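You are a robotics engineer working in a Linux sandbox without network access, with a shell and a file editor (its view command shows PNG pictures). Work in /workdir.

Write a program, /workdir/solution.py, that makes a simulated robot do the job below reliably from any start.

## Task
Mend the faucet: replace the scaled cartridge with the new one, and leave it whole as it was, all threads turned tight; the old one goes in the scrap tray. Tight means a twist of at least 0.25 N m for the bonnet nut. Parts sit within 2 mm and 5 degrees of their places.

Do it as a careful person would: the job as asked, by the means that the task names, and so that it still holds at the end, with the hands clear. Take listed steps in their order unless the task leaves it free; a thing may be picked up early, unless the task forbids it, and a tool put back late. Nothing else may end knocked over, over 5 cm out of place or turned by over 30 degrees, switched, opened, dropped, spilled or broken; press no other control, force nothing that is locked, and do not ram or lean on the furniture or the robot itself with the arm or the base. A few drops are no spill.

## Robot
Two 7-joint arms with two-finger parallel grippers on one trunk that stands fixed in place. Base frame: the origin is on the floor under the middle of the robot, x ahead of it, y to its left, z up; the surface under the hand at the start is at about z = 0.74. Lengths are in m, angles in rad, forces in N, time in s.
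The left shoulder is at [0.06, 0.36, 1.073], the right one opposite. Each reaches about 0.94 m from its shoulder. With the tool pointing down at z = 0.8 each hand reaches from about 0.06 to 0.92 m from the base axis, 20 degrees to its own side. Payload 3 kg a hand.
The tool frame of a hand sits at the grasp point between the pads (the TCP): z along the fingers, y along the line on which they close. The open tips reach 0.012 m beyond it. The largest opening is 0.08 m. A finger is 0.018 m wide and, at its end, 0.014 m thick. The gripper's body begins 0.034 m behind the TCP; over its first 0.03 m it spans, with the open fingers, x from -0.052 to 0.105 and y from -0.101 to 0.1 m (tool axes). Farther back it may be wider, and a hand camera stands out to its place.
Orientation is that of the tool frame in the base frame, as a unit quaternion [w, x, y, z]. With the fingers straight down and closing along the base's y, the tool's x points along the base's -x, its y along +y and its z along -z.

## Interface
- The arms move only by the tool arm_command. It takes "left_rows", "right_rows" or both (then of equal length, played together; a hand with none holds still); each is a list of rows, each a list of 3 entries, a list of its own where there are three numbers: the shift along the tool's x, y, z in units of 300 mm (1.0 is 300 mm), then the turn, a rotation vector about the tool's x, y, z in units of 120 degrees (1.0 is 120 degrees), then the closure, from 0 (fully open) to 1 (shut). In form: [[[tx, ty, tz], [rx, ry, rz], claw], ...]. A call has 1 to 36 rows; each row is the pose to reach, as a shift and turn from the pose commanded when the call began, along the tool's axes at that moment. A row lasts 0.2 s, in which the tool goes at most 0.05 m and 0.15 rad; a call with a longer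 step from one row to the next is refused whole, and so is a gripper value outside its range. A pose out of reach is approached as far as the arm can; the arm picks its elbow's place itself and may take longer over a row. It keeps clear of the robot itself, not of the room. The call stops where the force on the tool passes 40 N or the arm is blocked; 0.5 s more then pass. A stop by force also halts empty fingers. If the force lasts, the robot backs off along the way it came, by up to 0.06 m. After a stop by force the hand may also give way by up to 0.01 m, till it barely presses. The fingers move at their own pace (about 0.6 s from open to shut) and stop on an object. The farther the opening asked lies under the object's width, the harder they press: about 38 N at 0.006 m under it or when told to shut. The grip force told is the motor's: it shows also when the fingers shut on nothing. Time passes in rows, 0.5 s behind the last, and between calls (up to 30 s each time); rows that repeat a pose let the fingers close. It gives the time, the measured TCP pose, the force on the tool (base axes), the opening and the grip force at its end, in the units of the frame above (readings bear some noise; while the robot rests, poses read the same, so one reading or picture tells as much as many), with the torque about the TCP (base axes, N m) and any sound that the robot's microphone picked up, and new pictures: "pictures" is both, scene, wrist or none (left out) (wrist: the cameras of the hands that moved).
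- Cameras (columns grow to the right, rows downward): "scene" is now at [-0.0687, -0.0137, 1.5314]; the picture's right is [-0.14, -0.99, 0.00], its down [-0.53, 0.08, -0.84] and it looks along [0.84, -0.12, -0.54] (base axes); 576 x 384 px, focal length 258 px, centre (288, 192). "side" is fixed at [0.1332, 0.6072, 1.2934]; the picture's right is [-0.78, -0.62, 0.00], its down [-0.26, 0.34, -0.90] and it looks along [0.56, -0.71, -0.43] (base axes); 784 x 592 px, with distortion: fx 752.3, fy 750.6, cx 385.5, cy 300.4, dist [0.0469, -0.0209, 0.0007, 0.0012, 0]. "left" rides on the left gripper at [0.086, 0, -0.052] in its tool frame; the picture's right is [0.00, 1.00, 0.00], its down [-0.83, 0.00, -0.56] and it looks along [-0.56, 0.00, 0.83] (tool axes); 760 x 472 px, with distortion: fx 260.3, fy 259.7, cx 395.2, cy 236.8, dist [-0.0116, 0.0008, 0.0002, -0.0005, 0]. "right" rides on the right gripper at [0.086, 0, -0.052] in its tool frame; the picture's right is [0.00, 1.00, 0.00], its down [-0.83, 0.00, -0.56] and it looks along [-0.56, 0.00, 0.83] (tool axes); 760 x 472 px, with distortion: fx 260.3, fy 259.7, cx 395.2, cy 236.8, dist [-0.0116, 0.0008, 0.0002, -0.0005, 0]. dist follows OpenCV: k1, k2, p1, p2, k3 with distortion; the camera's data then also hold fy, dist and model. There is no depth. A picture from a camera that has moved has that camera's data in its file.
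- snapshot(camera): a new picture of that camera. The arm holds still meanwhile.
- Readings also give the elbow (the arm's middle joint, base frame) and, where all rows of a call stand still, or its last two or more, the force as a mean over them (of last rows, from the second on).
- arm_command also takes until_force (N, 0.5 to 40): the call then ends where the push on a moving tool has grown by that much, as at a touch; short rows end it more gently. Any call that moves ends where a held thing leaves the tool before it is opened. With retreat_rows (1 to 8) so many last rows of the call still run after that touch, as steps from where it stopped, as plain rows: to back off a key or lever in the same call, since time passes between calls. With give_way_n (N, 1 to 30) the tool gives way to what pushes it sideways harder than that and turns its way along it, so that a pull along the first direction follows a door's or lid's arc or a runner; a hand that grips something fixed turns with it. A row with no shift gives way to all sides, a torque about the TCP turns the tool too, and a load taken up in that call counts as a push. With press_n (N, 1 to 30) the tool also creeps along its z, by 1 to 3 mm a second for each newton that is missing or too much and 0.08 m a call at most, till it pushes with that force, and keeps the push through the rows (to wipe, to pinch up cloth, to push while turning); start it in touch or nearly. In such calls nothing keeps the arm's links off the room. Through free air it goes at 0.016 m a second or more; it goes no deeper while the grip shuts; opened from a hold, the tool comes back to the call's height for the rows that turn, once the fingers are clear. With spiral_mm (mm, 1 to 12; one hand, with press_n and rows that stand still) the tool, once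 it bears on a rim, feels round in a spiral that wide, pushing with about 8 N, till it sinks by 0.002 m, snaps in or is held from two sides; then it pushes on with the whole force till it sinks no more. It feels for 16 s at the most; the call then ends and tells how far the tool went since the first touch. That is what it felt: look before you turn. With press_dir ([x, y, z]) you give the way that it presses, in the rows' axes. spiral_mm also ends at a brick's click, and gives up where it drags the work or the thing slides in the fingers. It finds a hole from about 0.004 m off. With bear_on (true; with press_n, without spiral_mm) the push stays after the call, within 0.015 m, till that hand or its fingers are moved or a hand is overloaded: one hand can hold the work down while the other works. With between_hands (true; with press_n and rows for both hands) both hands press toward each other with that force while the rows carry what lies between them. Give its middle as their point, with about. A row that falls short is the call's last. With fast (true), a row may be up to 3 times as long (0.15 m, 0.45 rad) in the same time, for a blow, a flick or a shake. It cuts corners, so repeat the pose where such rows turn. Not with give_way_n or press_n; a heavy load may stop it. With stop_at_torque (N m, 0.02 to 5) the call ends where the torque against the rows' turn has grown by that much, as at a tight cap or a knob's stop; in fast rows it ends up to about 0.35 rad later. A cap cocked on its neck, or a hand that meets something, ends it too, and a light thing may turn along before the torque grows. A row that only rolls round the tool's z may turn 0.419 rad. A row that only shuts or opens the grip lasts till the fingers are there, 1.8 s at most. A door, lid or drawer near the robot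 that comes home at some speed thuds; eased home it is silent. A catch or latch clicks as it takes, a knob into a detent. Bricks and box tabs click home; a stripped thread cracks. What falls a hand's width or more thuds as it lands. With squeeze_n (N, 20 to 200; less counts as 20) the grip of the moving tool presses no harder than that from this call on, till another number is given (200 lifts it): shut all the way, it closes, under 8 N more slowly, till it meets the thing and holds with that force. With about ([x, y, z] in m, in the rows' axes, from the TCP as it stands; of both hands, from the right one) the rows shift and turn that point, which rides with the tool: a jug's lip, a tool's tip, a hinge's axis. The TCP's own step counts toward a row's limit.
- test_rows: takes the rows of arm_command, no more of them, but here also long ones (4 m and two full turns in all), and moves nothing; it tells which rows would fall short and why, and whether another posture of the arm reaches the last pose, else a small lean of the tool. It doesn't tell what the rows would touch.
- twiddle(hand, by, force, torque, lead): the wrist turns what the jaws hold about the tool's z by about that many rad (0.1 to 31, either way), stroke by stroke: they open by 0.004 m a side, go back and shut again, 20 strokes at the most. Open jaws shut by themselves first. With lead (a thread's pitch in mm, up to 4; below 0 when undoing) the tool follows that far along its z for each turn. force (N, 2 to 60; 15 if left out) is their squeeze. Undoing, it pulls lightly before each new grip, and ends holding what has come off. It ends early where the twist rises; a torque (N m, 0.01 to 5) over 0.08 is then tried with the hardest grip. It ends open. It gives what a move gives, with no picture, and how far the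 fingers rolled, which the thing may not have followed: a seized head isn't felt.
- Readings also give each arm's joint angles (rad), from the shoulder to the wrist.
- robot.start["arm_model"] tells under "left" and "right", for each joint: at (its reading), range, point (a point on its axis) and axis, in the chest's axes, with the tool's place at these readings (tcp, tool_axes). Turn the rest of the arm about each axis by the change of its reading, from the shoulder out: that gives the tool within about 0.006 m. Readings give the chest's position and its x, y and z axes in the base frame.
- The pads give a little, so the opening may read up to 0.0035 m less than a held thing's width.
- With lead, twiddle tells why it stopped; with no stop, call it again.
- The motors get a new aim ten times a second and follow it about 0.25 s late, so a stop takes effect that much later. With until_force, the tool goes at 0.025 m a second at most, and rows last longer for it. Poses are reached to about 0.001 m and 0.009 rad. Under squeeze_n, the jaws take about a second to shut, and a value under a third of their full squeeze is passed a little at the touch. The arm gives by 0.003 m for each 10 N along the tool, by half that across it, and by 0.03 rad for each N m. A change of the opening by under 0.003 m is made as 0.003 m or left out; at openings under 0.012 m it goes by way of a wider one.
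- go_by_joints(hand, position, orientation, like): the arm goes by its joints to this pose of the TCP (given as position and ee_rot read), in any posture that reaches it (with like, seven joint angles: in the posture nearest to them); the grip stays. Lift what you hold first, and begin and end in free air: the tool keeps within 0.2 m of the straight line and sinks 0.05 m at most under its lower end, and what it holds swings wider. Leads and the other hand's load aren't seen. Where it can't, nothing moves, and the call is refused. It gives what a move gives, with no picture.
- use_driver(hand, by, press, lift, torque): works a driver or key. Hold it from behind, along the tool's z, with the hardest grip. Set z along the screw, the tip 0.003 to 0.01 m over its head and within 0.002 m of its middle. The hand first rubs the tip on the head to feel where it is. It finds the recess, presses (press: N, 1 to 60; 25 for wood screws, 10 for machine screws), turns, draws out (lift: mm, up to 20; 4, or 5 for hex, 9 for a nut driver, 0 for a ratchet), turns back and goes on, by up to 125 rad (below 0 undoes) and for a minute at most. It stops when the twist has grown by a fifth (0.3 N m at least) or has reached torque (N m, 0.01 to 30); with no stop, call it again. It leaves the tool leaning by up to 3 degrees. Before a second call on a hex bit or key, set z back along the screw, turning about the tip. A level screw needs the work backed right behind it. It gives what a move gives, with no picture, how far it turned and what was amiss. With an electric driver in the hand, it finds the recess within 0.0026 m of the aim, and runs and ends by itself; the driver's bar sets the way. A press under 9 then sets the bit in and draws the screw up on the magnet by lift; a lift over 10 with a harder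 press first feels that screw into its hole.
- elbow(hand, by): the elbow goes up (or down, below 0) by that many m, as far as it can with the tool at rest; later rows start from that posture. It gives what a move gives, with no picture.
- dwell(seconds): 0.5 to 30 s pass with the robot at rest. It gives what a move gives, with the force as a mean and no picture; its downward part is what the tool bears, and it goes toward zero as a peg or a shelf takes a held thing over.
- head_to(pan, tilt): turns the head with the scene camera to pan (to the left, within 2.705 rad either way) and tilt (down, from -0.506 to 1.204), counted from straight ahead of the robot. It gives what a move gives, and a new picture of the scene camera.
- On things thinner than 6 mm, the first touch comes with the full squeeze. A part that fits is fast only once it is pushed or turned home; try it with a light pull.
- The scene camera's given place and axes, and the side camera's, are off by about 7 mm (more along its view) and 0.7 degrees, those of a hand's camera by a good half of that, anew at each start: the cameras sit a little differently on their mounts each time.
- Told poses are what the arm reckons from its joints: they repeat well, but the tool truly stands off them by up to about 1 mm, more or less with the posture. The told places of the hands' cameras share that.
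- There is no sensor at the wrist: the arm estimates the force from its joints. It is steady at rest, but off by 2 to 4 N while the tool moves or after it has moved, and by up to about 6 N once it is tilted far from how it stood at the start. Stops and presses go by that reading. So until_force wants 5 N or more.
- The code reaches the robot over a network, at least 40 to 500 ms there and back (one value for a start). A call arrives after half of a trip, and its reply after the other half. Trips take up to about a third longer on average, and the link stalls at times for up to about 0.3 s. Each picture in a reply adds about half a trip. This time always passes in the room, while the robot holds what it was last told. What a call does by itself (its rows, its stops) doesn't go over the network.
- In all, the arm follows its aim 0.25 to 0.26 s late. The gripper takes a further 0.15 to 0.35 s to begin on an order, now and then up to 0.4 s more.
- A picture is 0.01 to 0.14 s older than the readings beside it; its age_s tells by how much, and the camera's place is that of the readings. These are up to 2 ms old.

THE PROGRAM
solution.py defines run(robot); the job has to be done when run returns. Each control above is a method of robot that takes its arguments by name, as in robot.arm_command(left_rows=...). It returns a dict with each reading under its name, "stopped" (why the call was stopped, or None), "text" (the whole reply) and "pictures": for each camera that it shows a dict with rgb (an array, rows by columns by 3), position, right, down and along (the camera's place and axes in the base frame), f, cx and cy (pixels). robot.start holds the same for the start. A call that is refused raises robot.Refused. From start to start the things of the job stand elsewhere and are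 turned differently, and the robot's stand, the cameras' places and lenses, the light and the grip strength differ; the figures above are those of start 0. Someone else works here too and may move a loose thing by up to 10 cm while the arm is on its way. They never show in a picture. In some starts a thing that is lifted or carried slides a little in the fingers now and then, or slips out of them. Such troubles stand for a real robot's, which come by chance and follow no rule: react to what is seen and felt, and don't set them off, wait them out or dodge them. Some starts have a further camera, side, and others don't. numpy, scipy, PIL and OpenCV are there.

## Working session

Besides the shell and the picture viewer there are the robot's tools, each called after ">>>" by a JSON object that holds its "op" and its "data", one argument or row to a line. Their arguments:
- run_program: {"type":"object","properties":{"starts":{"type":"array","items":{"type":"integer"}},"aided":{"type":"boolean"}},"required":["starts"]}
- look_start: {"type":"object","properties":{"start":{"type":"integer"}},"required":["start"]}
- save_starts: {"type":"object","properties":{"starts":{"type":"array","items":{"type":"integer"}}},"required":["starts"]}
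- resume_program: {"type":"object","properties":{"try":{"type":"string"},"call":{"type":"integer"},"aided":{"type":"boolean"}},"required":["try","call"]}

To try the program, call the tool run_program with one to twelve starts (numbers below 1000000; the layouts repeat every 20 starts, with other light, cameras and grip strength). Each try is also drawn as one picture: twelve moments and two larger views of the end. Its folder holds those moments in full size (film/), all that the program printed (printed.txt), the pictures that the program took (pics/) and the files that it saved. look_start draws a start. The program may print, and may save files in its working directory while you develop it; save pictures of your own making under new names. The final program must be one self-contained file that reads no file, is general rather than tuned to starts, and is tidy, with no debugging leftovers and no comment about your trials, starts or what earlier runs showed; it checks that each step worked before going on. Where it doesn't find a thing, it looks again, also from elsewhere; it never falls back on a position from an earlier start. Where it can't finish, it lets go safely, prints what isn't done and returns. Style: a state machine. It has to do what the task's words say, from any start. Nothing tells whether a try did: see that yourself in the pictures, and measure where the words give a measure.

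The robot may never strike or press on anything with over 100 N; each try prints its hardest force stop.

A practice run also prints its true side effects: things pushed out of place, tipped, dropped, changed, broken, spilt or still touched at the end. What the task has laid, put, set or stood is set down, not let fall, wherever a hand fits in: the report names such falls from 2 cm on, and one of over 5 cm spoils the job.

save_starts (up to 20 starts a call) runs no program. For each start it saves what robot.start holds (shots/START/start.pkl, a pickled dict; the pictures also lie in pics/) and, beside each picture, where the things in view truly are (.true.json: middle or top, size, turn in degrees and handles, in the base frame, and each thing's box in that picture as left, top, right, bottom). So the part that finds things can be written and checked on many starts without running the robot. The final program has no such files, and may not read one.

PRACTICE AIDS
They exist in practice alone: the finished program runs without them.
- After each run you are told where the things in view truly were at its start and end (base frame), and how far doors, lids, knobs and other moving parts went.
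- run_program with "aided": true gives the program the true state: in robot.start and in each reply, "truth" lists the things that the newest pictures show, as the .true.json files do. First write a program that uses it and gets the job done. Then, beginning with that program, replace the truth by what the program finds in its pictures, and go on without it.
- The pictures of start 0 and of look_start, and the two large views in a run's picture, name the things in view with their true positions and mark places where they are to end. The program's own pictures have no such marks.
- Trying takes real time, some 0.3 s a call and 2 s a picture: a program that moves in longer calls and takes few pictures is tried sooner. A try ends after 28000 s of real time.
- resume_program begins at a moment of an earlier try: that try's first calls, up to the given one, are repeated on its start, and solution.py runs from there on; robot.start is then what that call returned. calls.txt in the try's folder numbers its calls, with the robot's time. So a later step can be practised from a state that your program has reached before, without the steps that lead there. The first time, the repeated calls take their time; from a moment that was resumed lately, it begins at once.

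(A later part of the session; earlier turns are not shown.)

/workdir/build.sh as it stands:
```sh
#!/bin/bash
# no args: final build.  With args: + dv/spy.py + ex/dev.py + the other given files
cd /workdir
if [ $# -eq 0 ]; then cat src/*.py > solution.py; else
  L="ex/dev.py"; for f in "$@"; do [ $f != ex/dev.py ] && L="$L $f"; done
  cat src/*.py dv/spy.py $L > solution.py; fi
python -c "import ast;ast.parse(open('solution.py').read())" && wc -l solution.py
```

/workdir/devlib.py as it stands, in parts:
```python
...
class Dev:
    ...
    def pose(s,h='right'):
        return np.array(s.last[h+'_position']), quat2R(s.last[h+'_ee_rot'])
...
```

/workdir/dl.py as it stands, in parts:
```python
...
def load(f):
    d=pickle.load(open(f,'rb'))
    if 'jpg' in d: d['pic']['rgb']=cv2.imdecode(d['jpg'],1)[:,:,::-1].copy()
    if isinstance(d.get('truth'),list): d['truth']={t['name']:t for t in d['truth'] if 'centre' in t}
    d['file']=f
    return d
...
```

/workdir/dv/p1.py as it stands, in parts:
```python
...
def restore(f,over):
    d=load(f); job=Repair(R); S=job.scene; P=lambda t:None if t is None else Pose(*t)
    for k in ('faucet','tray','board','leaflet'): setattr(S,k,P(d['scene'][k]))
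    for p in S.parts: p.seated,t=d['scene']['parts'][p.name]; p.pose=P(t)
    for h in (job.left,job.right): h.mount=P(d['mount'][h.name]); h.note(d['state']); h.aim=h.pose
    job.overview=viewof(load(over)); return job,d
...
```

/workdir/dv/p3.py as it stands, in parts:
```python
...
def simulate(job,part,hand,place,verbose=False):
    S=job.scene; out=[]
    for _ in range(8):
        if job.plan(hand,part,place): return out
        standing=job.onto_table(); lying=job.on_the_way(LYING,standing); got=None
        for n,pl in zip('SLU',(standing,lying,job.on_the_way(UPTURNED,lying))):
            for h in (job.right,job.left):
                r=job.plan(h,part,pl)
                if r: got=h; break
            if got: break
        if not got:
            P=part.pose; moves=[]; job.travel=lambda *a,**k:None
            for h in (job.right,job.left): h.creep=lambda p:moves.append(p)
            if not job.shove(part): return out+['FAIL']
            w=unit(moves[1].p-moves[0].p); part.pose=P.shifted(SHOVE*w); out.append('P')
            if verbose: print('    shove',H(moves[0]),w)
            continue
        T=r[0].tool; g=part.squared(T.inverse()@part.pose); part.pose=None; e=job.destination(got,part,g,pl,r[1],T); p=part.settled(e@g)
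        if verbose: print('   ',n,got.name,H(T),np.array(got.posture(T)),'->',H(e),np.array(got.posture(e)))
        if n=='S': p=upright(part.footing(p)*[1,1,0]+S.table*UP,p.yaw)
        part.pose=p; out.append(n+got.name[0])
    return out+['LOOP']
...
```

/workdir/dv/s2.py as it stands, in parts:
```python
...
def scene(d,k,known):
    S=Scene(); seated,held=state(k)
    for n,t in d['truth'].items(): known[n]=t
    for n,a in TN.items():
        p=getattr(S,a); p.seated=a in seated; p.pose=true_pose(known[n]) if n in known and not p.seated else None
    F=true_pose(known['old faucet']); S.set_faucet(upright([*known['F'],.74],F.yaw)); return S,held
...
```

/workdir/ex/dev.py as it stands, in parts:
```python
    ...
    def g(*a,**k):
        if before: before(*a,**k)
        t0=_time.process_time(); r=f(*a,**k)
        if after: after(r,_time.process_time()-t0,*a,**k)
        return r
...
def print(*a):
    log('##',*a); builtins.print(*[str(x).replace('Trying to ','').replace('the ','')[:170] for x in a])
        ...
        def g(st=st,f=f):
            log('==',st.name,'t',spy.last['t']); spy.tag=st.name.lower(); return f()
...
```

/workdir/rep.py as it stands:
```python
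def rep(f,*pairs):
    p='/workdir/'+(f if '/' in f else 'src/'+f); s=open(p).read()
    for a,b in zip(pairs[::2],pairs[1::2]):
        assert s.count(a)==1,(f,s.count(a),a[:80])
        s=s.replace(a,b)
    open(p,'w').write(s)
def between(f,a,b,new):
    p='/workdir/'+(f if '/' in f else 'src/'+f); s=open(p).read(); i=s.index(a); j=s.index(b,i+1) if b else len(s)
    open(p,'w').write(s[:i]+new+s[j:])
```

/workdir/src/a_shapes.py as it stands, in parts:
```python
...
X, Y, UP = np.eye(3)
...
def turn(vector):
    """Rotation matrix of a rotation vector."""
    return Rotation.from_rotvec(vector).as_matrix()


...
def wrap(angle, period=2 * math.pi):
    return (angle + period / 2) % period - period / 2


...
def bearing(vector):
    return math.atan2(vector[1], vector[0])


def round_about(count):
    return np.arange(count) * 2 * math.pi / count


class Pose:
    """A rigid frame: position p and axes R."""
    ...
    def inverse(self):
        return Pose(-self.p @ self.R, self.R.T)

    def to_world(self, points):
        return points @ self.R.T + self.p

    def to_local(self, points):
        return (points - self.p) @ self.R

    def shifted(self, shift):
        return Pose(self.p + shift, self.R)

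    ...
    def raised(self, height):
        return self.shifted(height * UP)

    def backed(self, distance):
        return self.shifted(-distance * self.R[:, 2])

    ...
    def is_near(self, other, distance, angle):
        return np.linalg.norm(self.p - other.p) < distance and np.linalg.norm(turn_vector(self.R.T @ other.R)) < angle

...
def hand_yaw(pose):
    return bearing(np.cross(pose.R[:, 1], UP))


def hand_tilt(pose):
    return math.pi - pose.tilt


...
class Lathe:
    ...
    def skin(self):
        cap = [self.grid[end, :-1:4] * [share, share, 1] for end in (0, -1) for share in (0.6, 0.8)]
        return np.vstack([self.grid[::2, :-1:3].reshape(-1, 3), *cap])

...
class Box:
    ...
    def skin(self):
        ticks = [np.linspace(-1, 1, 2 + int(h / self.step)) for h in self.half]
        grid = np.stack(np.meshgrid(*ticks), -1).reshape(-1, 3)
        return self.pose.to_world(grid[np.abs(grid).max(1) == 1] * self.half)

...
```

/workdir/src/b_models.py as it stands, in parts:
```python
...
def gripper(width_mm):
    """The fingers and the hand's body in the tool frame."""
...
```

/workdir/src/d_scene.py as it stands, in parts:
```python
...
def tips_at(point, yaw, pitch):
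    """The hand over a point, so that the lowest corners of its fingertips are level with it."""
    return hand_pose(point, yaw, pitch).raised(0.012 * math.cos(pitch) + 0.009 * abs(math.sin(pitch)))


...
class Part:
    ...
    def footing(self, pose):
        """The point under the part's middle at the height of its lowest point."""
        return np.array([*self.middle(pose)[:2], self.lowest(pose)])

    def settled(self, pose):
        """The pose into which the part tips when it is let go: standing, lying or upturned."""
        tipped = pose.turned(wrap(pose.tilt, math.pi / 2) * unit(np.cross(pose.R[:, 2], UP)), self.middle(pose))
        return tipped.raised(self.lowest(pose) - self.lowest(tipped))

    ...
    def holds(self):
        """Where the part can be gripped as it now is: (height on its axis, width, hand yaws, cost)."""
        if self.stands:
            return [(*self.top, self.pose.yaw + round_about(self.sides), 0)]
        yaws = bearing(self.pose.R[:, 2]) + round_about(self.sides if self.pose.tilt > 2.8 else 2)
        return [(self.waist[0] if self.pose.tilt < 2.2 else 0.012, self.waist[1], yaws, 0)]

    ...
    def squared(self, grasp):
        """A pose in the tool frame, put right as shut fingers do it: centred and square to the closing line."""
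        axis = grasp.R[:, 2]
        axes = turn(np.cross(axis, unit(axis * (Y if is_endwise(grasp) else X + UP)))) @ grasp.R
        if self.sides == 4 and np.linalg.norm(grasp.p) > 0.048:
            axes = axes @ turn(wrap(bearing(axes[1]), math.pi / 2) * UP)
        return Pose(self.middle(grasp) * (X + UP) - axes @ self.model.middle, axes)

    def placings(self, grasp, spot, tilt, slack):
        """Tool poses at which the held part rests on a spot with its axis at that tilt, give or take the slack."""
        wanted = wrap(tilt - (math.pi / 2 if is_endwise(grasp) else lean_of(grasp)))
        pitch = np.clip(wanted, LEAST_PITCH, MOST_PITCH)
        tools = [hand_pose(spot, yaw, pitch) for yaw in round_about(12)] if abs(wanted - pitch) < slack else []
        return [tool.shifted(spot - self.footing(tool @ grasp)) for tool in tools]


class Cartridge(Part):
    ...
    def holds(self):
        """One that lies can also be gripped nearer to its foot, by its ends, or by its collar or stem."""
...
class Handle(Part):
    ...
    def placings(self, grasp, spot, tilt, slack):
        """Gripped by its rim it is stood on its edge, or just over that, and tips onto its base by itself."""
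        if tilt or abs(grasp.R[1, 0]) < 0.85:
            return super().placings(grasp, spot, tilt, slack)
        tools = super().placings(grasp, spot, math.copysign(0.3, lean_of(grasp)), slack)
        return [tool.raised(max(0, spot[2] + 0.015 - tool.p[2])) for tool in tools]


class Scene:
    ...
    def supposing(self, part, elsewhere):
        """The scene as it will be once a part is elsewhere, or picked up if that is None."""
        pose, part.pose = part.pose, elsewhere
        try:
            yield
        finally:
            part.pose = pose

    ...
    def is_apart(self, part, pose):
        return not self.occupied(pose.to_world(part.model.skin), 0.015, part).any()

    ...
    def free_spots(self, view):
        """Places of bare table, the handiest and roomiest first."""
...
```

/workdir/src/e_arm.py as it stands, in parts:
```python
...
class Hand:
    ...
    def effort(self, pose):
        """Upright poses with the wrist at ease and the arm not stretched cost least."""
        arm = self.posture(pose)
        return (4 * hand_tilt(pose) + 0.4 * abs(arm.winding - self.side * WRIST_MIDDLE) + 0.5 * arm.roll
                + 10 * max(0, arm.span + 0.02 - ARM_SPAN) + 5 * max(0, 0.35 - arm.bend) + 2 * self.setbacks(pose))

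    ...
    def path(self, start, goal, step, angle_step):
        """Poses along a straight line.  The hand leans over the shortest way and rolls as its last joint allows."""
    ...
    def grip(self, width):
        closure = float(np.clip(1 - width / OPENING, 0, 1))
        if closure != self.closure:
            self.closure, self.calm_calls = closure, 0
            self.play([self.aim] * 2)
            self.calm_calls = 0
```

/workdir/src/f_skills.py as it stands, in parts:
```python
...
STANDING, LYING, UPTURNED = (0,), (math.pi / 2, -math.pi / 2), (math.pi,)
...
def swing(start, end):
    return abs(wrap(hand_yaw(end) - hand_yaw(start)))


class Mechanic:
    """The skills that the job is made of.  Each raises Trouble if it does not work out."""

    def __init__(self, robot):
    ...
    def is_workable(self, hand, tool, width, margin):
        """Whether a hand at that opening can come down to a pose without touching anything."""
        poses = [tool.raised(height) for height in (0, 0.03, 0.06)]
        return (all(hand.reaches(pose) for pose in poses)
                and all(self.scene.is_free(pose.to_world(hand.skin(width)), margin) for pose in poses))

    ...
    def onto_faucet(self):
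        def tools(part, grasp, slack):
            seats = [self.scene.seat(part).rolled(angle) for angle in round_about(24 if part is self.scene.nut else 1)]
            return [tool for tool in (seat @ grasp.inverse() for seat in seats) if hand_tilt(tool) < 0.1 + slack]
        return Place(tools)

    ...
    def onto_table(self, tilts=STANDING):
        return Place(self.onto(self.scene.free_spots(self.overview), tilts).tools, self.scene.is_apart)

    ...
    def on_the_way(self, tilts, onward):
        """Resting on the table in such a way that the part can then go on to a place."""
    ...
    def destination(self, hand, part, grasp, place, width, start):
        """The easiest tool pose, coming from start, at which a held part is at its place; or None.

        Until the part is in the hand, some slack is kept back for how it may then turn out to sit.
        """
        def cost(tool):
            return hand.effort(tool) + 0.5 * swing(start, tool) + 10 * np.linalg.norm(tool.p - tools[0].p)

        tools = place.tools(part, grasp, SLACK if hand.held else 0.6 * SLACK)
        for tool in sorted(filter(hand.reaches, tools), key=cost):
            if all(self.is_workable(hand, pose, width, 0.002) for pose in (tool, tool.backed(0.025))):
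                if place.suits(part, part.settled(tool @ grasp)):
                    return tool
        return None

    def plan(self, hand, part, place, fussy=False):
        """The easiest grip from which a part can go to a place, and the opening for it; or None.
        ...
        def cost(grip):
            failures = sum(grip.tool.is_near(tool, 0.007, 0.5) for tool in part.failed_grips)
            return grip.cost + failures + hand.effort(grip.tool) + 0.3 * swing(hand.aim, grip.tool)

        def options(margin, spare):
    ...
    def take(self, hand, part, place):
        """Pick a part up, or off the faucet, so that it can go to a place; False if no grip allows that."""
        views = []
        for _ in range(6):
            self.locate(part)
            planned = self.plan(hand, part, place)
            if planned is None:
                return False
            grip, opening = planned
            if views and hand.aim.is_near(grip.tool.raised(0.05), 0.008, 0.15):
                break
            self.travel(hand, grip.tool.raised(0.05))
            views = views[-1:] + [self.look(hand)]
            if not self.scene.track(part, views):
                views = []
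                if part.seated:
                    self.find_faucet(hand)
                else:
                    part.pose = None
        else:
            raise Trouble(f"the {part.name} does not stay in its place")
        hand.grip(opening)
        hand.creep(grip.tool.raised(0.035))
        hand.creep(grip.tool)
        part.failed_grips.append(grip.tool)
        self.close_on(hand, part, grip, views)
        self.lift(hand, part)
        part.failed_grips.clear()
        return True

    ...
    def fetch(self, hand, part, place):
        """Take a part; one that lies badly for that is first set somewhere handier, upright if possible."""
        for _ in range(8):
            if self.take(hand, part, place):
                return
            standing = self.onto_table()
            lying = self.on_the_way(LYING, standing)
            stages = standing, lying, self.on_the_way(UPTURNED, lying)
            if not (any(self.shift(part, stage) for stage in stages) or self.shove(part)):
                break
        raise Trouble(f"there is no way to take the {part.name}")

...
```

```bash
cd /workdir; python - <<'EOF'
from rep import *
rep('d_scene.py','''        yaws = bearing(self.pose.R[:, 2]) + round_about(self.sides if self.pose.tilt > 2.8 else 2)
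''','''        yaws = round_about(self.sides) if self.pose.tilt > 2.8 else bearing(self.pose.R[:, 2]) + round_about(2)
''')
rep('f_skills.py','''            return grip.cost + failures + hand.effort(grip.tool) + 0.3 * swing(hand.aim, grip.tool)
''','''            detour = 0 if is_over(hand, grip) else 0.5 + 0.3 * swing(hand.aim, grip.tool)
            return grip.cost + failures + detour + hand.effort(grip.tool)
''','''    return abs(wrap(hand_yaw(end) - hand_yaw(start)))
''','''    return abs(wrap(hand_yaw(end) - hand_yaw(start)))


def is_over(hand, grip):
    return hand.aim.is_near(grip.tool.raised(0.05), 0.008, 0.14)
''','''            if views and hand.aim.is_near(grip.tool.raised(0.05), 0.008, 0.15):
''','''            if views and is_over(hand, grip):
''')
EOF
cat > dv/q11.py <<'EOF'
import sys,cProfile,pstats; sys.path.insert(0,'/workdir')
from dv.p3 import *
run='runs/049_start111'
F=lambda n:glob.glob(f'{run}/{int(n):03d}_*')[0]
job,d=restore(F(64),F(5)); S=job.scene; nut=S.nut
nut.pose=Pose(*pickle.load(open('/tmp/nut111.pkl','rb')))
print(len(job.right.skin(0.07)))
t=time.time()
if len(sys.argv)>1:
    cProfile.run('print(simulate(job,nut,job.right,job.onto_faucet(),True))','/tmp/prof'); pstats.Stats('/tmp/prof').sort_stats('cumtime').print_stats(22)
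else: print(simulate(job,nut,job.right,job.onto_faucet(),True),time.time()-t)
EOF
OMP_NUM_THREADS=1 python dv/q11.py p | cut -c1-150
```

```text
1528
['FAIL']
Mon Dec 28 15:43:35 2026    /tmp/prof

         129831567 function calls (125298226 primitive calls) in 190.721 seconds

   Ordered by: cumulative time
   List reduced from 242 to 22 due to restriction <22>

   ncalls  tottime  percall  cumtime  percall filename:lineno(function)
        1    0.000    0.000  190.895  190.895 {built-in method builtins.exec}
        1    0.000    0.000  190.894  190.894 <string>:1(<module>)
        1    0.001    0.001  190.894  190.894 /workdir/dv/p3.py:4(simulate)
    214/7    0.007    0.000  187.482   26.783 /workdir/src/f_skills.py:213(plan)
3638456/122283    0.683    0.000  186.857    0.002 {built-in method builtins.min}
   228/21    0.312    0.001  186.838    8.897 /workdir/src/f_skills.py:226(options)
16380/312    0.259    0.000  181.151    0.581 /workdir/src/f_skills.py:198(destination)
12099/4995    0.159    0.000  157.210    0.031 /workdir/src/f_skills.py:189(suits)
    74136    0.303    0.000  131.424    0.002 /workdir/src/f_skills.py:76(is_workable)
175939/94174    0.207    0.000  130.963    0.001 {built-in method builtins.all}
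   225564    0.275    0.000   91.859    0.000 /workdir/src/f_skills.py:80(<genexpr>)
   153392    0.409    0.000   86.809    0.001 /workdir/src/d_scene.py:197(is_free)
   153627    1.356    0.000   85.543    0.001 /workdir/src/d_scene.py:194(occupied)
  1443997   27.425    0.000   74.822    0.000 /workdir/src/a_shapes.py:288(holds)
    69615    0.109    0.000   73.987    0.001 /workdir/src/f_skills.py:208(<genexpr>)
   410588   23.188    0.000   67.641    0.000 /workdir/src/e_arm.py:61(posture)
   350849    0.688    0.000   59.450    0.000 /workdir/src/e_arm.py:88(reaches)
  6274092   41.059    0.000   41.059    0.000 {method 'reduce' of 'numpy.ufunc' objects}
1670744/759383    0.783    0.000   39.291    0.000 {built-in method builtins.sorted}
   293215    0.153    0.000   38.113    0.000 /workdir/src/f_skills.py:79(<genexpr>)
  1980810    0.863    0.000   36.384    0.000 {method 'all' of 'numpy.ndarray' objects}
```

```bash
cd /workdir; diff -r src src_bak_049 | grep -c '^[<>]'; grep -n "0.6 \* SLACK\|is_over\|fussy=True" src/f_skills.py; cp src/f_skills.py /tmp/f0.py; sed -i 's/0.6 \* SLACK/0.65 * SLACK/' src/f_skills.py; OMP_NUM_THREADS=1 timeout 500 python dv/q11.py | cut -c1-200
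```

```text
29
20:def is_over(hand, grip):
194:                    known[key] = self.scene.is_apart(part, pose) and self.plan(self.right, part, onward, fussy=True)
206:        tools = place.tools(part, grasp, SLACK if hand.held else 0.6 * SLACK)
223:            detour = 0 if is_over(hand, grip) else 0.5 + 0.3 * swing(hand.aim, grip.tool)
267:            if views and is_over(hand, grip):
1528
['FAIL'] 271.60087752342224
```

```bash
cd /workdir; cat > dv/q8.py <<'EOF'
import sys; sys.path.insert(0,'/workdir')
from dv.p1 import *
run='runs/049_start111'
F=lambda n:glob.glob(f'{run}/{int(n):03d}_*')[0]
job,d=restore(F(64),F(5)); S=job.scene; nut=S.nut
nut.pose=Pose(*pickle.load(open('/tmp/nut111.pkl','rb')))
spots=S.free_spots(job.overview)
standing=job.onto_table()
for sp in spots:
    row=[]
    for h in (job.right,job.left):
        s=''
        for a in round_about(12):
            pose=Pose(R=turn(a*UP)@turn(math.pi/2*Y)); pose=pose.shifted(sp-nut.footing(pose))
            with S.supposing(nut,pose):
                s+='F' if job.plan(h,nut,standing,True) else 'p' if job.plan(h,nut,standing) else '.'
        row.append(s)
    # which lying bearings can be made from upturned by each hand (end poses only)
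    for h in (job.right,job.left):
        s=['.']*12
        for p0 in (-0.9,-0.75,0.45,0.6):
            up=Pose(sp+0.0264*UP,turn(math.pi*Y)); tool=tips_at(np.array([*sp[:2],S.table+0.006]),0,p0); g=nut.squared(tool.inverse()@up)
            with S.supposing(nut,None):
                for tilt in LYING:
                    for T in nut.placings(g,sp,tilt,0.234):
                        if all(job.is_workable(h,q,0.072,0.002) for q in (T,T.backed(0.025))):
                            k=round(bearing(nut.settled(T@g).R[:,2])/(math.pi/6))%12; c='n' if p0<0 else 'p'; s[k]=c if s[k] in '.'+c else 'b'
        row.append(''.join(s))
    print(np.round(sp[:2],2),'stand from lying R,L',*row[:2],'lay from upturned R,L',*row[2:],flush=True)
EOF
OMP_NUM_THREADS=1 timeout 550 python dv/q8.py
```

```text
[ 0.43 -0.09] stand from lying R,L FF.pF......F FFF.FF..FFFF lay from upturned R,L .....nn...p. ..ppnnn.....
[ 0.49 -0.15] stand from lying R,L FFFp......FF FFpFFF..F.FF lay from upturned R,L ....nbnn.... ..p...nn..n.
[ 0.43 -0.17] stand from lying R,L FFFF......FF FFFFFF.FF.FF lay from upturned R,L .....bbbpp.. ..p...nb..n.
[ 0.49 -0.23] stand from lying R,L FFFF......FF .FFFFFFF.... lay from upturned R,L ....bbbbpp.. .p.....nn.nn
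[0.57 0.15] stand from lying R,L ......p..... ............ lay from upturned R,L ............ ............
[ 0.45 -0.03] stand from lying R,L ..........FF ........Fp.F lay from upturned R,L .....n...... ..p..n......
[ 0.43 -0.25] stand from lying R,L FFFF......FF FFFFFFFF.... lay from upturned R,L ....bbbbpp.. .p.....b..n.
[0.49 0.19] stand from lying R,L F...FFp...p. FFF......p.. lay from upturned R,L ............ ......npn...
```

```bash
cd /workdir; python - <<'EOF'
from rep import *
rep('f_skills.py','''                    known[key] = self.scene.is_apart(part, pose) and self.plan(self.right, part, onward, fussy=True)
''','''                    plans = (self.plan(hand, part, onward, fussy=True) for hand in (self.right, self.left))
                    known[key] = self.scene.is_apart(part, pose) and any(plans)
''','''            standing = self.onto_table()
            lying = self.on_the_way(LYING, standing)
            stages = standing, lying, self.on_the_way(UPTURNED, lying)
''','''            standing, lying = self.onto_table(STANDING), self.onto_table(LYING)
            stages = standing, self.on_the_way(LYING, standing), lying, self.on_the_way(UPTURNED, lying)
''')
s=open('dv/p3.py').read()
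s=s.replace("standing=job.onto_table(); lying=job.on_the_way(LYING,standing); got=None","standing=job.onto_table(); lying=job.onto_table(LYING); got=None").replace("zip('SLU',(standing,lying,job.on_the_way(UPTURNED,lying)))","zip('SLAU',(standing,job.on_the_way(LYING,standing),lying,job.on_the_way(UPTURNED,lying)))")
open('dv/p3.py','w').write(s)
EOF
OMP_NUM_THREADS=1 timeout 300 python dv/q11.py | cut -c1-200
(OMP_NUM_THREADS=1 python dv/p4.py nut "(pi,0)" 30 > /tmp/p4a.txt 2>&1 &); (OMP_NUM_THREADS=1 python dv/p4.py dome "(pi,0)" 30 > /tmp/p4b.txt 2>&1 &) ; for i in $(seq 50); do pgrep -f p4.py >/dev/null || break; sleep 5; done; cat /tmp/p4a.txt /tmp/p4b.txt
```

```text
1528
    U right [589.39  31.69 757.6 ] yaw 0 tilt 0 [0.96 0.58 0.   0.6  1.42] -> [432.2  -90.56 758.96] yaw 0 tilt 1 [0.97 0.39 0.05 0.24 1.37]
    L right [432.11 -90.56 760.52] yaw 15 tilt 43 [0.97 0.54 0.21 1.26 0.94] -> [ 515.87 -177.08  767.59] yaw 120 tilt 34 [ 0.98  0.47  0.87  0.79 -1.8 ]
    S left [ 509.21 -165.54  766.51] yaw -60 tilt 26 [ 0.96  0.62  0.12  0.26 -0.61] -> [432.11 -91.94 764.04] yaw -90 tilt 52 [ 0.96  0.67  0.42  1.65 -0.39]
['Ur', 'Lr', 'Sl'] 11.603038549423218
22 start28 ['FAIL'] at [0.7  0.15] rel [0.02 0.19] axis 87 x -93 6s
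nut (3.141592653589793, 0) {'Lr Sl': 19, 'Ll Sr': 2, 'Ll Sl': 1, 'Ur Lr Sr': 1, 'Lr Sr': 3, 'Ur Lr Sl': 2, 'FAIL': 1, 'Ul Lr Sr': 1} mean 4.5s max 10s
0 start18 ['FAIL'] at [0.63 0.02] rel [-0.05  0.12] axis -142 x 38 12s
22 start28 ['FAIL'] at [0.68 0.07] rel [-0.    0.11] axis -137 x 43 11s
dome (3.141592653589793, 0) {'FAIL': 2, 'Ll Sl': 2, 'Lr Sr': 11, 'Lr Sl': 15} mean 4.2s max 12s
```

```bash
cd /workdir; export OMP_NUM_THREADS=1; ( (python dv/p4.py nut "(pi/2,0)" 30; python dv/p4.py handle "(-0.4,pi)" 30;  python dv/p4.py old "(pi/2,0)" 30; python dv/p4.py dome "(0,0)" 30) > /tmp/p4a.txt 2>&1 &); ( (python dv/p4.py dome "(pi/2,0)" 30; python dv/p4.py handle "(0.2,pi/2)" 30;  python dv/p4.py new "(pi/2,0)" 30;  python dv/p4.py handle "(0,0)" 30) > /tmp/p4b.txt 2>&1 &) ; sleep 5; for i in $(seq 112); do pgrep -f p4.py >/dev/null || break; sleep 5; done; cat /tmp/p4a.txt /tmp/p4b.txt
```

```text
22 start28 ['FAIL'] at [0.7  0.15] rel [0.02 0.19] axis 87 x 87 5s
nut (1.5707963267948966, 0) {'Lr Sl': 2, 'Lr Sr': 6, 'P Sl': 1, 'P Lr Sr': 2, 'Sr': 8, 'P P Lr Sr': 1, 'Sl': 3, 'P Sr': 4, 'P Lr Sl': 1, 'FAIL': 1, 'Ll Sl': 1} mean 1.2s max 5s
0 start18 ['P', 'P', 'P', 'P', 'P', 'P', 'P', 'P', 'LOOP'] at [ 0.56 -0.07] rel [-0.12  0.03] axis -67 x -67 1s
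1 start21 ['P', 'P', 'P', 'P', 'P', 'P', 'P', 'P', 'LOOP'] at [ 0.54 -0.11] rel [-0.14 -0.01] axis -178 x -178 1s
2 start22 ['P', 'P', 'P', 'P', 'P', 'P', 'P', 'P', 'LOOP'] at [ 0.63 -0.12] rel [-0.11 -0.07] axis -106 x -106 2s
3 start25 ['P', 'P', 'P', 'P', 'P', 'P', 'P', 'P', 'LOOP'] at [ 0.61 -0.07] rel [-0.12 -0.02] axis 64 x 64 2s
4 start26 ['P', 'P', 'P', 'P', 'P', 'P', 'P', 'P', 'LOOP'] at [ 0.55 -0.07] rel [-0.13 -0.02] axis 32 x 32 2s
5 start27 ['P', 'P', 'P', 'P', 'P', 'P', 'P', 'P', 'LOOP'] at [ 0.49 -0.17] rel [-0.14 -0.12] axis 115 x 115 1s
6 start28 ['P', 'P', 'P', 'P', 'P', 'P', 'P', 'P', 'LOOP'] at [0.69 0.11] rel [0.   0.16] axis 150 x 150 5s
7 start3 ['P', 'P', 'P', 'P', 'P', 'P', 'P', 'P', 'LOOP'] at [ 0.52 -0.14] rel [-0.12 -0.09] axis -31 x -31 1s
8 start18 ['P', 'P', 'P', 'P', 'P', 'P', 'P', 'P', 'LOOP'] at [ 0.46 -0.22] rel [-0.22 -0.12] axis -44 x -44 1s
9 start21 ['P', 'P', 'P', 'P', 'P', 'P', 'P', 'P', 'LOOP'] at [ 0.54 -0.08] rel [-0.14  0.02] axis -48 x -48 1s
10 start22 ['P', 'P', 'P', 'P', 'P', 'P', 'P', 'P', 'LOOP'] at [ 0.56 -0.11] rel [-0.17 -0.07] axis 60 x 60 2s
11 start25 ['P', 'P', 'P', 'P', 'P', 'P', 'P', 'P', 'LOOP'] at [0.65 0.07] rel [-0.08  0.12] axis 12 x 12 2s
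12 start26 ['P', 'P', 'P', 'P', 'P', 'P', 'P', 'P', 'LOOP'] at [0.6  0.04] rel [-0.08  0.09] axis 72 x 72 2s
13 start27 ['P', 'P', 'P', 'P', 'P', 'P', 'P', 'P', 'LOOP'] at [0.51 0.  ] rel [-0.12  0.05] axis -34 x -34 2s
14 start28 ['P', 'P', 'P', 'P', 'P', 'P', 'P', 'P', 'LOOP'] at [0.57 0.06] rel [-0.11  0.11] axis -73 x -73 1s
15 start3 ['P', 'P', 'P', 'P', 'P', 'P', 'P', 'P', 'LOOP'] at [ 0.44 -0.13] rel [-0.19 -0.08] axis 59 x 59 1s
16 start18 ['P', 'P', 'P', 'P', 'P', 'P', 'P', 'P', 'LOOP'] at [ 0.55 -0.04] rel [-0.13  0.06] axis 140 x 140 1s
17 start21 ['P', 'P', 'P', 'P', 'P', 'P', 'P', 'P', 'LOOP'] at [ 0.45 -0.1 ] rel [-0.23  0.  ] axis -65 x -65 2s
18 start22 ['P', 'P', 'P', 'P', 'P', 'P', 'P', 'P', 'LOOP'] at [0.6  0.01] rel [-0.13  0.06] axis -7 x -7 2s
19 start25 ['P', 'P', 'P', 'P', 'P', 'P', 'P', 'P', 'LOOP'] at [0.62 0.04] rel [-0.11  0.09] axis 24 x 24 2s
20 start26 ['P', 'P', 'P', 'P', 'P', 'P', 'P', 'P', 'LOOP'] at [0.57 0.06] rel [-0.11  0.11] axis -150 x -150 1s
21 start27 ['P', 'P', 'P', 'P', 'P', 'P', 'P', 'P', 'LOOP'] at [0.58 0.09] rel [-0.05  0.14] axis 36 x 36 9s
22 start28 ['P', 'P', 'P', 'P', 'P', 'P', 'P', 'P', 'LOOP'] at [ 0.49 -0.16] rel [-0.19 -0.11] axis -98 x -98 1s
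23 start3 ['P', 'P', 'P', 'P', 'P', 'P', 'P', 'P', 'LOOP'] at [0.53 0.09] rel [-0.1   0.14] axis 156 x 156 1s
24 start18 ['P', 'P', 'P', 'P', 'P', 'P', 'P', 'P', 'LOOP'] at [ 0.57 -0.12] rel [-0.11 -0.02] axis -62 x -62 2s
25 start21 ['P', 'P', 'P', 'P', 'P', 'FAIL'] at [0.78 0.08] rel [0.1  0.17] axis 8 x 8 8s
26 start22 ['P', 'P', 'P', 'P', 'P', 'P', 'P', 'P', 'LOOP'] at [ 0.5  -0.32] rel [-0.23 -0.27] axis -74 x -74 1s
27 start25 ['P', 'P', 'P', 'P', 'P', 'P', 'P', 'P', 'LOOP'] at [ 0.62 -0.16] rel [-0.11 -0.12] axis 73 x 73 2s
28 start26 ['P', 'P', 'P', 'P', 'P', 'P', 'P', 'P', 'LOOP'] at [ 0.51 -0.04] rel [-0.18  0.01] axis 13 x 13 1s
29 start27 ['P', 'P', 'P', 'P', 'P', 'P', 'P', 'P', 'LOOP'] at [ 0.52 -0.04] rel [-0.11  0.  ] axis 106 x 106 1s
handle (-0.4, 3.141592653589793) {'P P P P P P P P LOOP': 29, 'P P P P P FAIL': 1} mean 2.1s max 9s
21 start27 ['FAIL'] at [0.63 0.15] rel [-0.   0.2] axis 23 x 23 8s
old (1.5707963267948966, 0) {'': 26, 'P': 3, 'FAIL': 1} mean 0.8s max 8s
22 start28 ['FAIL'] at [0.68 0.07] rel [-0.    0.11] axis 0 x -137 12s
dome (0, 0) {'P Sr': 1, '': 26, 'Sr': 2, 'FAIL': 1} mean 1.0s max 12s
22 start28 ['FAIL'] at [0.68 0.07] rel [-0.    0.11] axis -137 x -137 6s
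27 start25 ['FAIL'] at [ 0.64 -0.07] rel [-0.09 -0.02] axis 118 x 118 3s
29 start27 ['P', 'FAIL'] at [ 0.79 -0.02] rel [0.16 0.03] axis 30 x 30 5s
dome (1.5707963267948966, 0) {'P P Sr': 1, 'P Lr Sr': 1, 'Sl': 5, 'P Sr': 2, 'Sr': 9, 'Lr Sr': 6, 'Lr Sl': 2, 'FAIL': 2, 'P Sl': 1, 'P FAIL': 1} mean 1.5s max 9s
2 start22 ['FAIL'] at [0.8  0.05] rel [0.06 0.1 ] axis -68 x 22 3s
6 start28 ['FAIL'] at [0.69 0.11] rel [0.   0.16] axis 60 x 150 7s
25 start21 ['FAIL'] at [0.78 0.08] rel [0.1  0.17] axis -82 x 8 5s
handle (0.2, 1.5707963267948966) {'Sr': 20, 'FAIL': 3, 'Lr Sr': 5, 'P Sr': 1, 'P Lr Sr': 1} mean 1.0s max 7s
21 start27 ['FAIL'] at [0.63 0.15] rel [-0.   0.2] axis 23 x 23 8s
new (1.5707963267948966, 0) {'Lr Sl': 3, 'Lr Sr': 11, 'Sr': 9, 'P Sr': 1, 'Sl': 3, 'P Lr Sr': 2, 'FAIL': 1} mean 2.7s max 8s
handle (0, 0) {'': 25, 'Sr': 2, 'P Sl': 1, 'P': 1, 'Sl': 1} mean 0.4s max 4s
```

```bash
cd /workdir; export OMP_NUM_THREADS=1; python dv/p4.py handle "(-0.06,pi)" 6 | cut -c1-150;  grep -h "examine handle" runs/04*/log.txt | grep -v None | awk '{print $(NF-3), $(NF-1)}' | sort | uniq -c | sort -k3 -n | tail -20; cat > dv/q8.py <<'EOF'
import sys; sys.path.insert(0,'/workdir')
from dv.p4 import *
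run='runs/030_start18'; f=glob.glob(f'{run}/005_*')[0]; job,d=restore(sorted(glob.glob(f'{run}/*_pull_dome.pkl'))[0],f); S=job.scene; part=S.handle; part.seated=False
for a in (-0.06,-0.2,-0.4):
    p=Pose(R=turn(0.3*UP)@turn(a*Y)@turn(pi*X)); part.pose=p.shifted(np.array([.5,-.15,S.table])-part.footing(p)); P=part.pose
    grips=list(part.grips(S.table)); h=job.right; skin=P.to_world(part.model.skin)
    fits=[g for g in grips if not any(gripper(w).holds(g.tool.to_local(skin)).any() for w in (66,50))]
    with S.supposing(part,None): ok=[g for g in fits if job.is_workable(h,g.tool,.066,.002)]
    print(a,P.p,len(grips),len(fits),len(ok),[(round(math.degrees(hand_yaw(g.tool))),round(math.degrees(hand_tilt(g.tool))),np.round(part.squared(g.tool.inverse()@P).R[1],2).tolist()) for g in ok[::3]])
EOF
python dv/q8.py
```

```text
handle (-0.06, 3.141592653589793) {'Lr Sr': 3, 'Lr Sl': 1, 'Ll Sr': 2} mean 0.7s max 1s
      1 3.7 0
      1 5.4 0
     13 0.0 0
      1 89 90
      1 90 90
      1 91 90
      1 93 90
      2 88 90
      3 86 90
      3 87 90
      2 176 177
      3 175 177
-0.06 [ 0.5  -0.15  0.77] 22 22 11 [(107, 52, [-1.0, 0.0, -0.0]), (107, 26, [-1.0, 0.0, -0.0]), (107, 0, [-1.0, 0.0, -0.0]), (-73, 17, [1.0, 0.0, 0.0])]
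-0.2 [ 0.5  -0.15  0.77] 22 0 0 []
-0.4 [ 0.49 -0.15  0.77] 22 0 0 []
```

```bash
cd /workdir; cat ex/drop.py; ./build.sh ex/drop.py; python -c "import ast;ast.parse(open('solution.py').read())"
```

```text
def run(robot):
    def setup(job, spy):
        seed = int(1e6 * robot.start['pictures']['right']['rgb'].mean()) % 2**31
        arm_drops(job, spy, lambda p: 0.35, seed, most=3)
    dev_run(robot, setup)
2017 solution.py
```

>>> {"op": "run_program", "data": {
  "starts": [119],
  "aided": true
}}

```text
start 119: the program ran to its end; ended at 947 s after 464 calls; force stops 0; side effects: none; picture: runs/050_start119/film.png
truly, at the start (base frame, m): new cartridge middle [0.674, -0.266, 0.785], turned 7.0 degrees; trim dome middle [0.732, -0.049, 0.852], turned -90.0 degrees; faucet handle middle [0.732, -0.023, 0.891], turned -90.0 degrees; scrap tray top [0.812, 0.279, 0.744], turned -107.0 degrees; faucet parts board middle [0.739, -0.297, 0.746], turned -91.0 degrees; old faucet middle [0.732, 0.0, 0.797], turned -90.0 degrees; scrap tray middle [0.812, 0.279, 0.755], turned -107.0 degrees
truly, at the end (base frame, m): new cartridge middle [0.731, -0.049, 0.858], turned -90.0 degrees; trim dome middle [0.732, -0.049, 0.852], turned -145.0 degrees; faucet handle middle [0.733, -0.023, 0.891], turned -92.0 degrees; scaled cartridge middle [0.808, 0.278, 0.777], turned -90.0 degrees; scrap tray top [0.812, 0.279, 0.744], turned -107.0 degrees
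pull trim dome off: right hand lost its hold
unscrew bonnet nut: right hand lost its hold
press handle on: right hand lost its hold
The faucet is mended.
[t 947 calls 461 pics 99 cpu 143]
```

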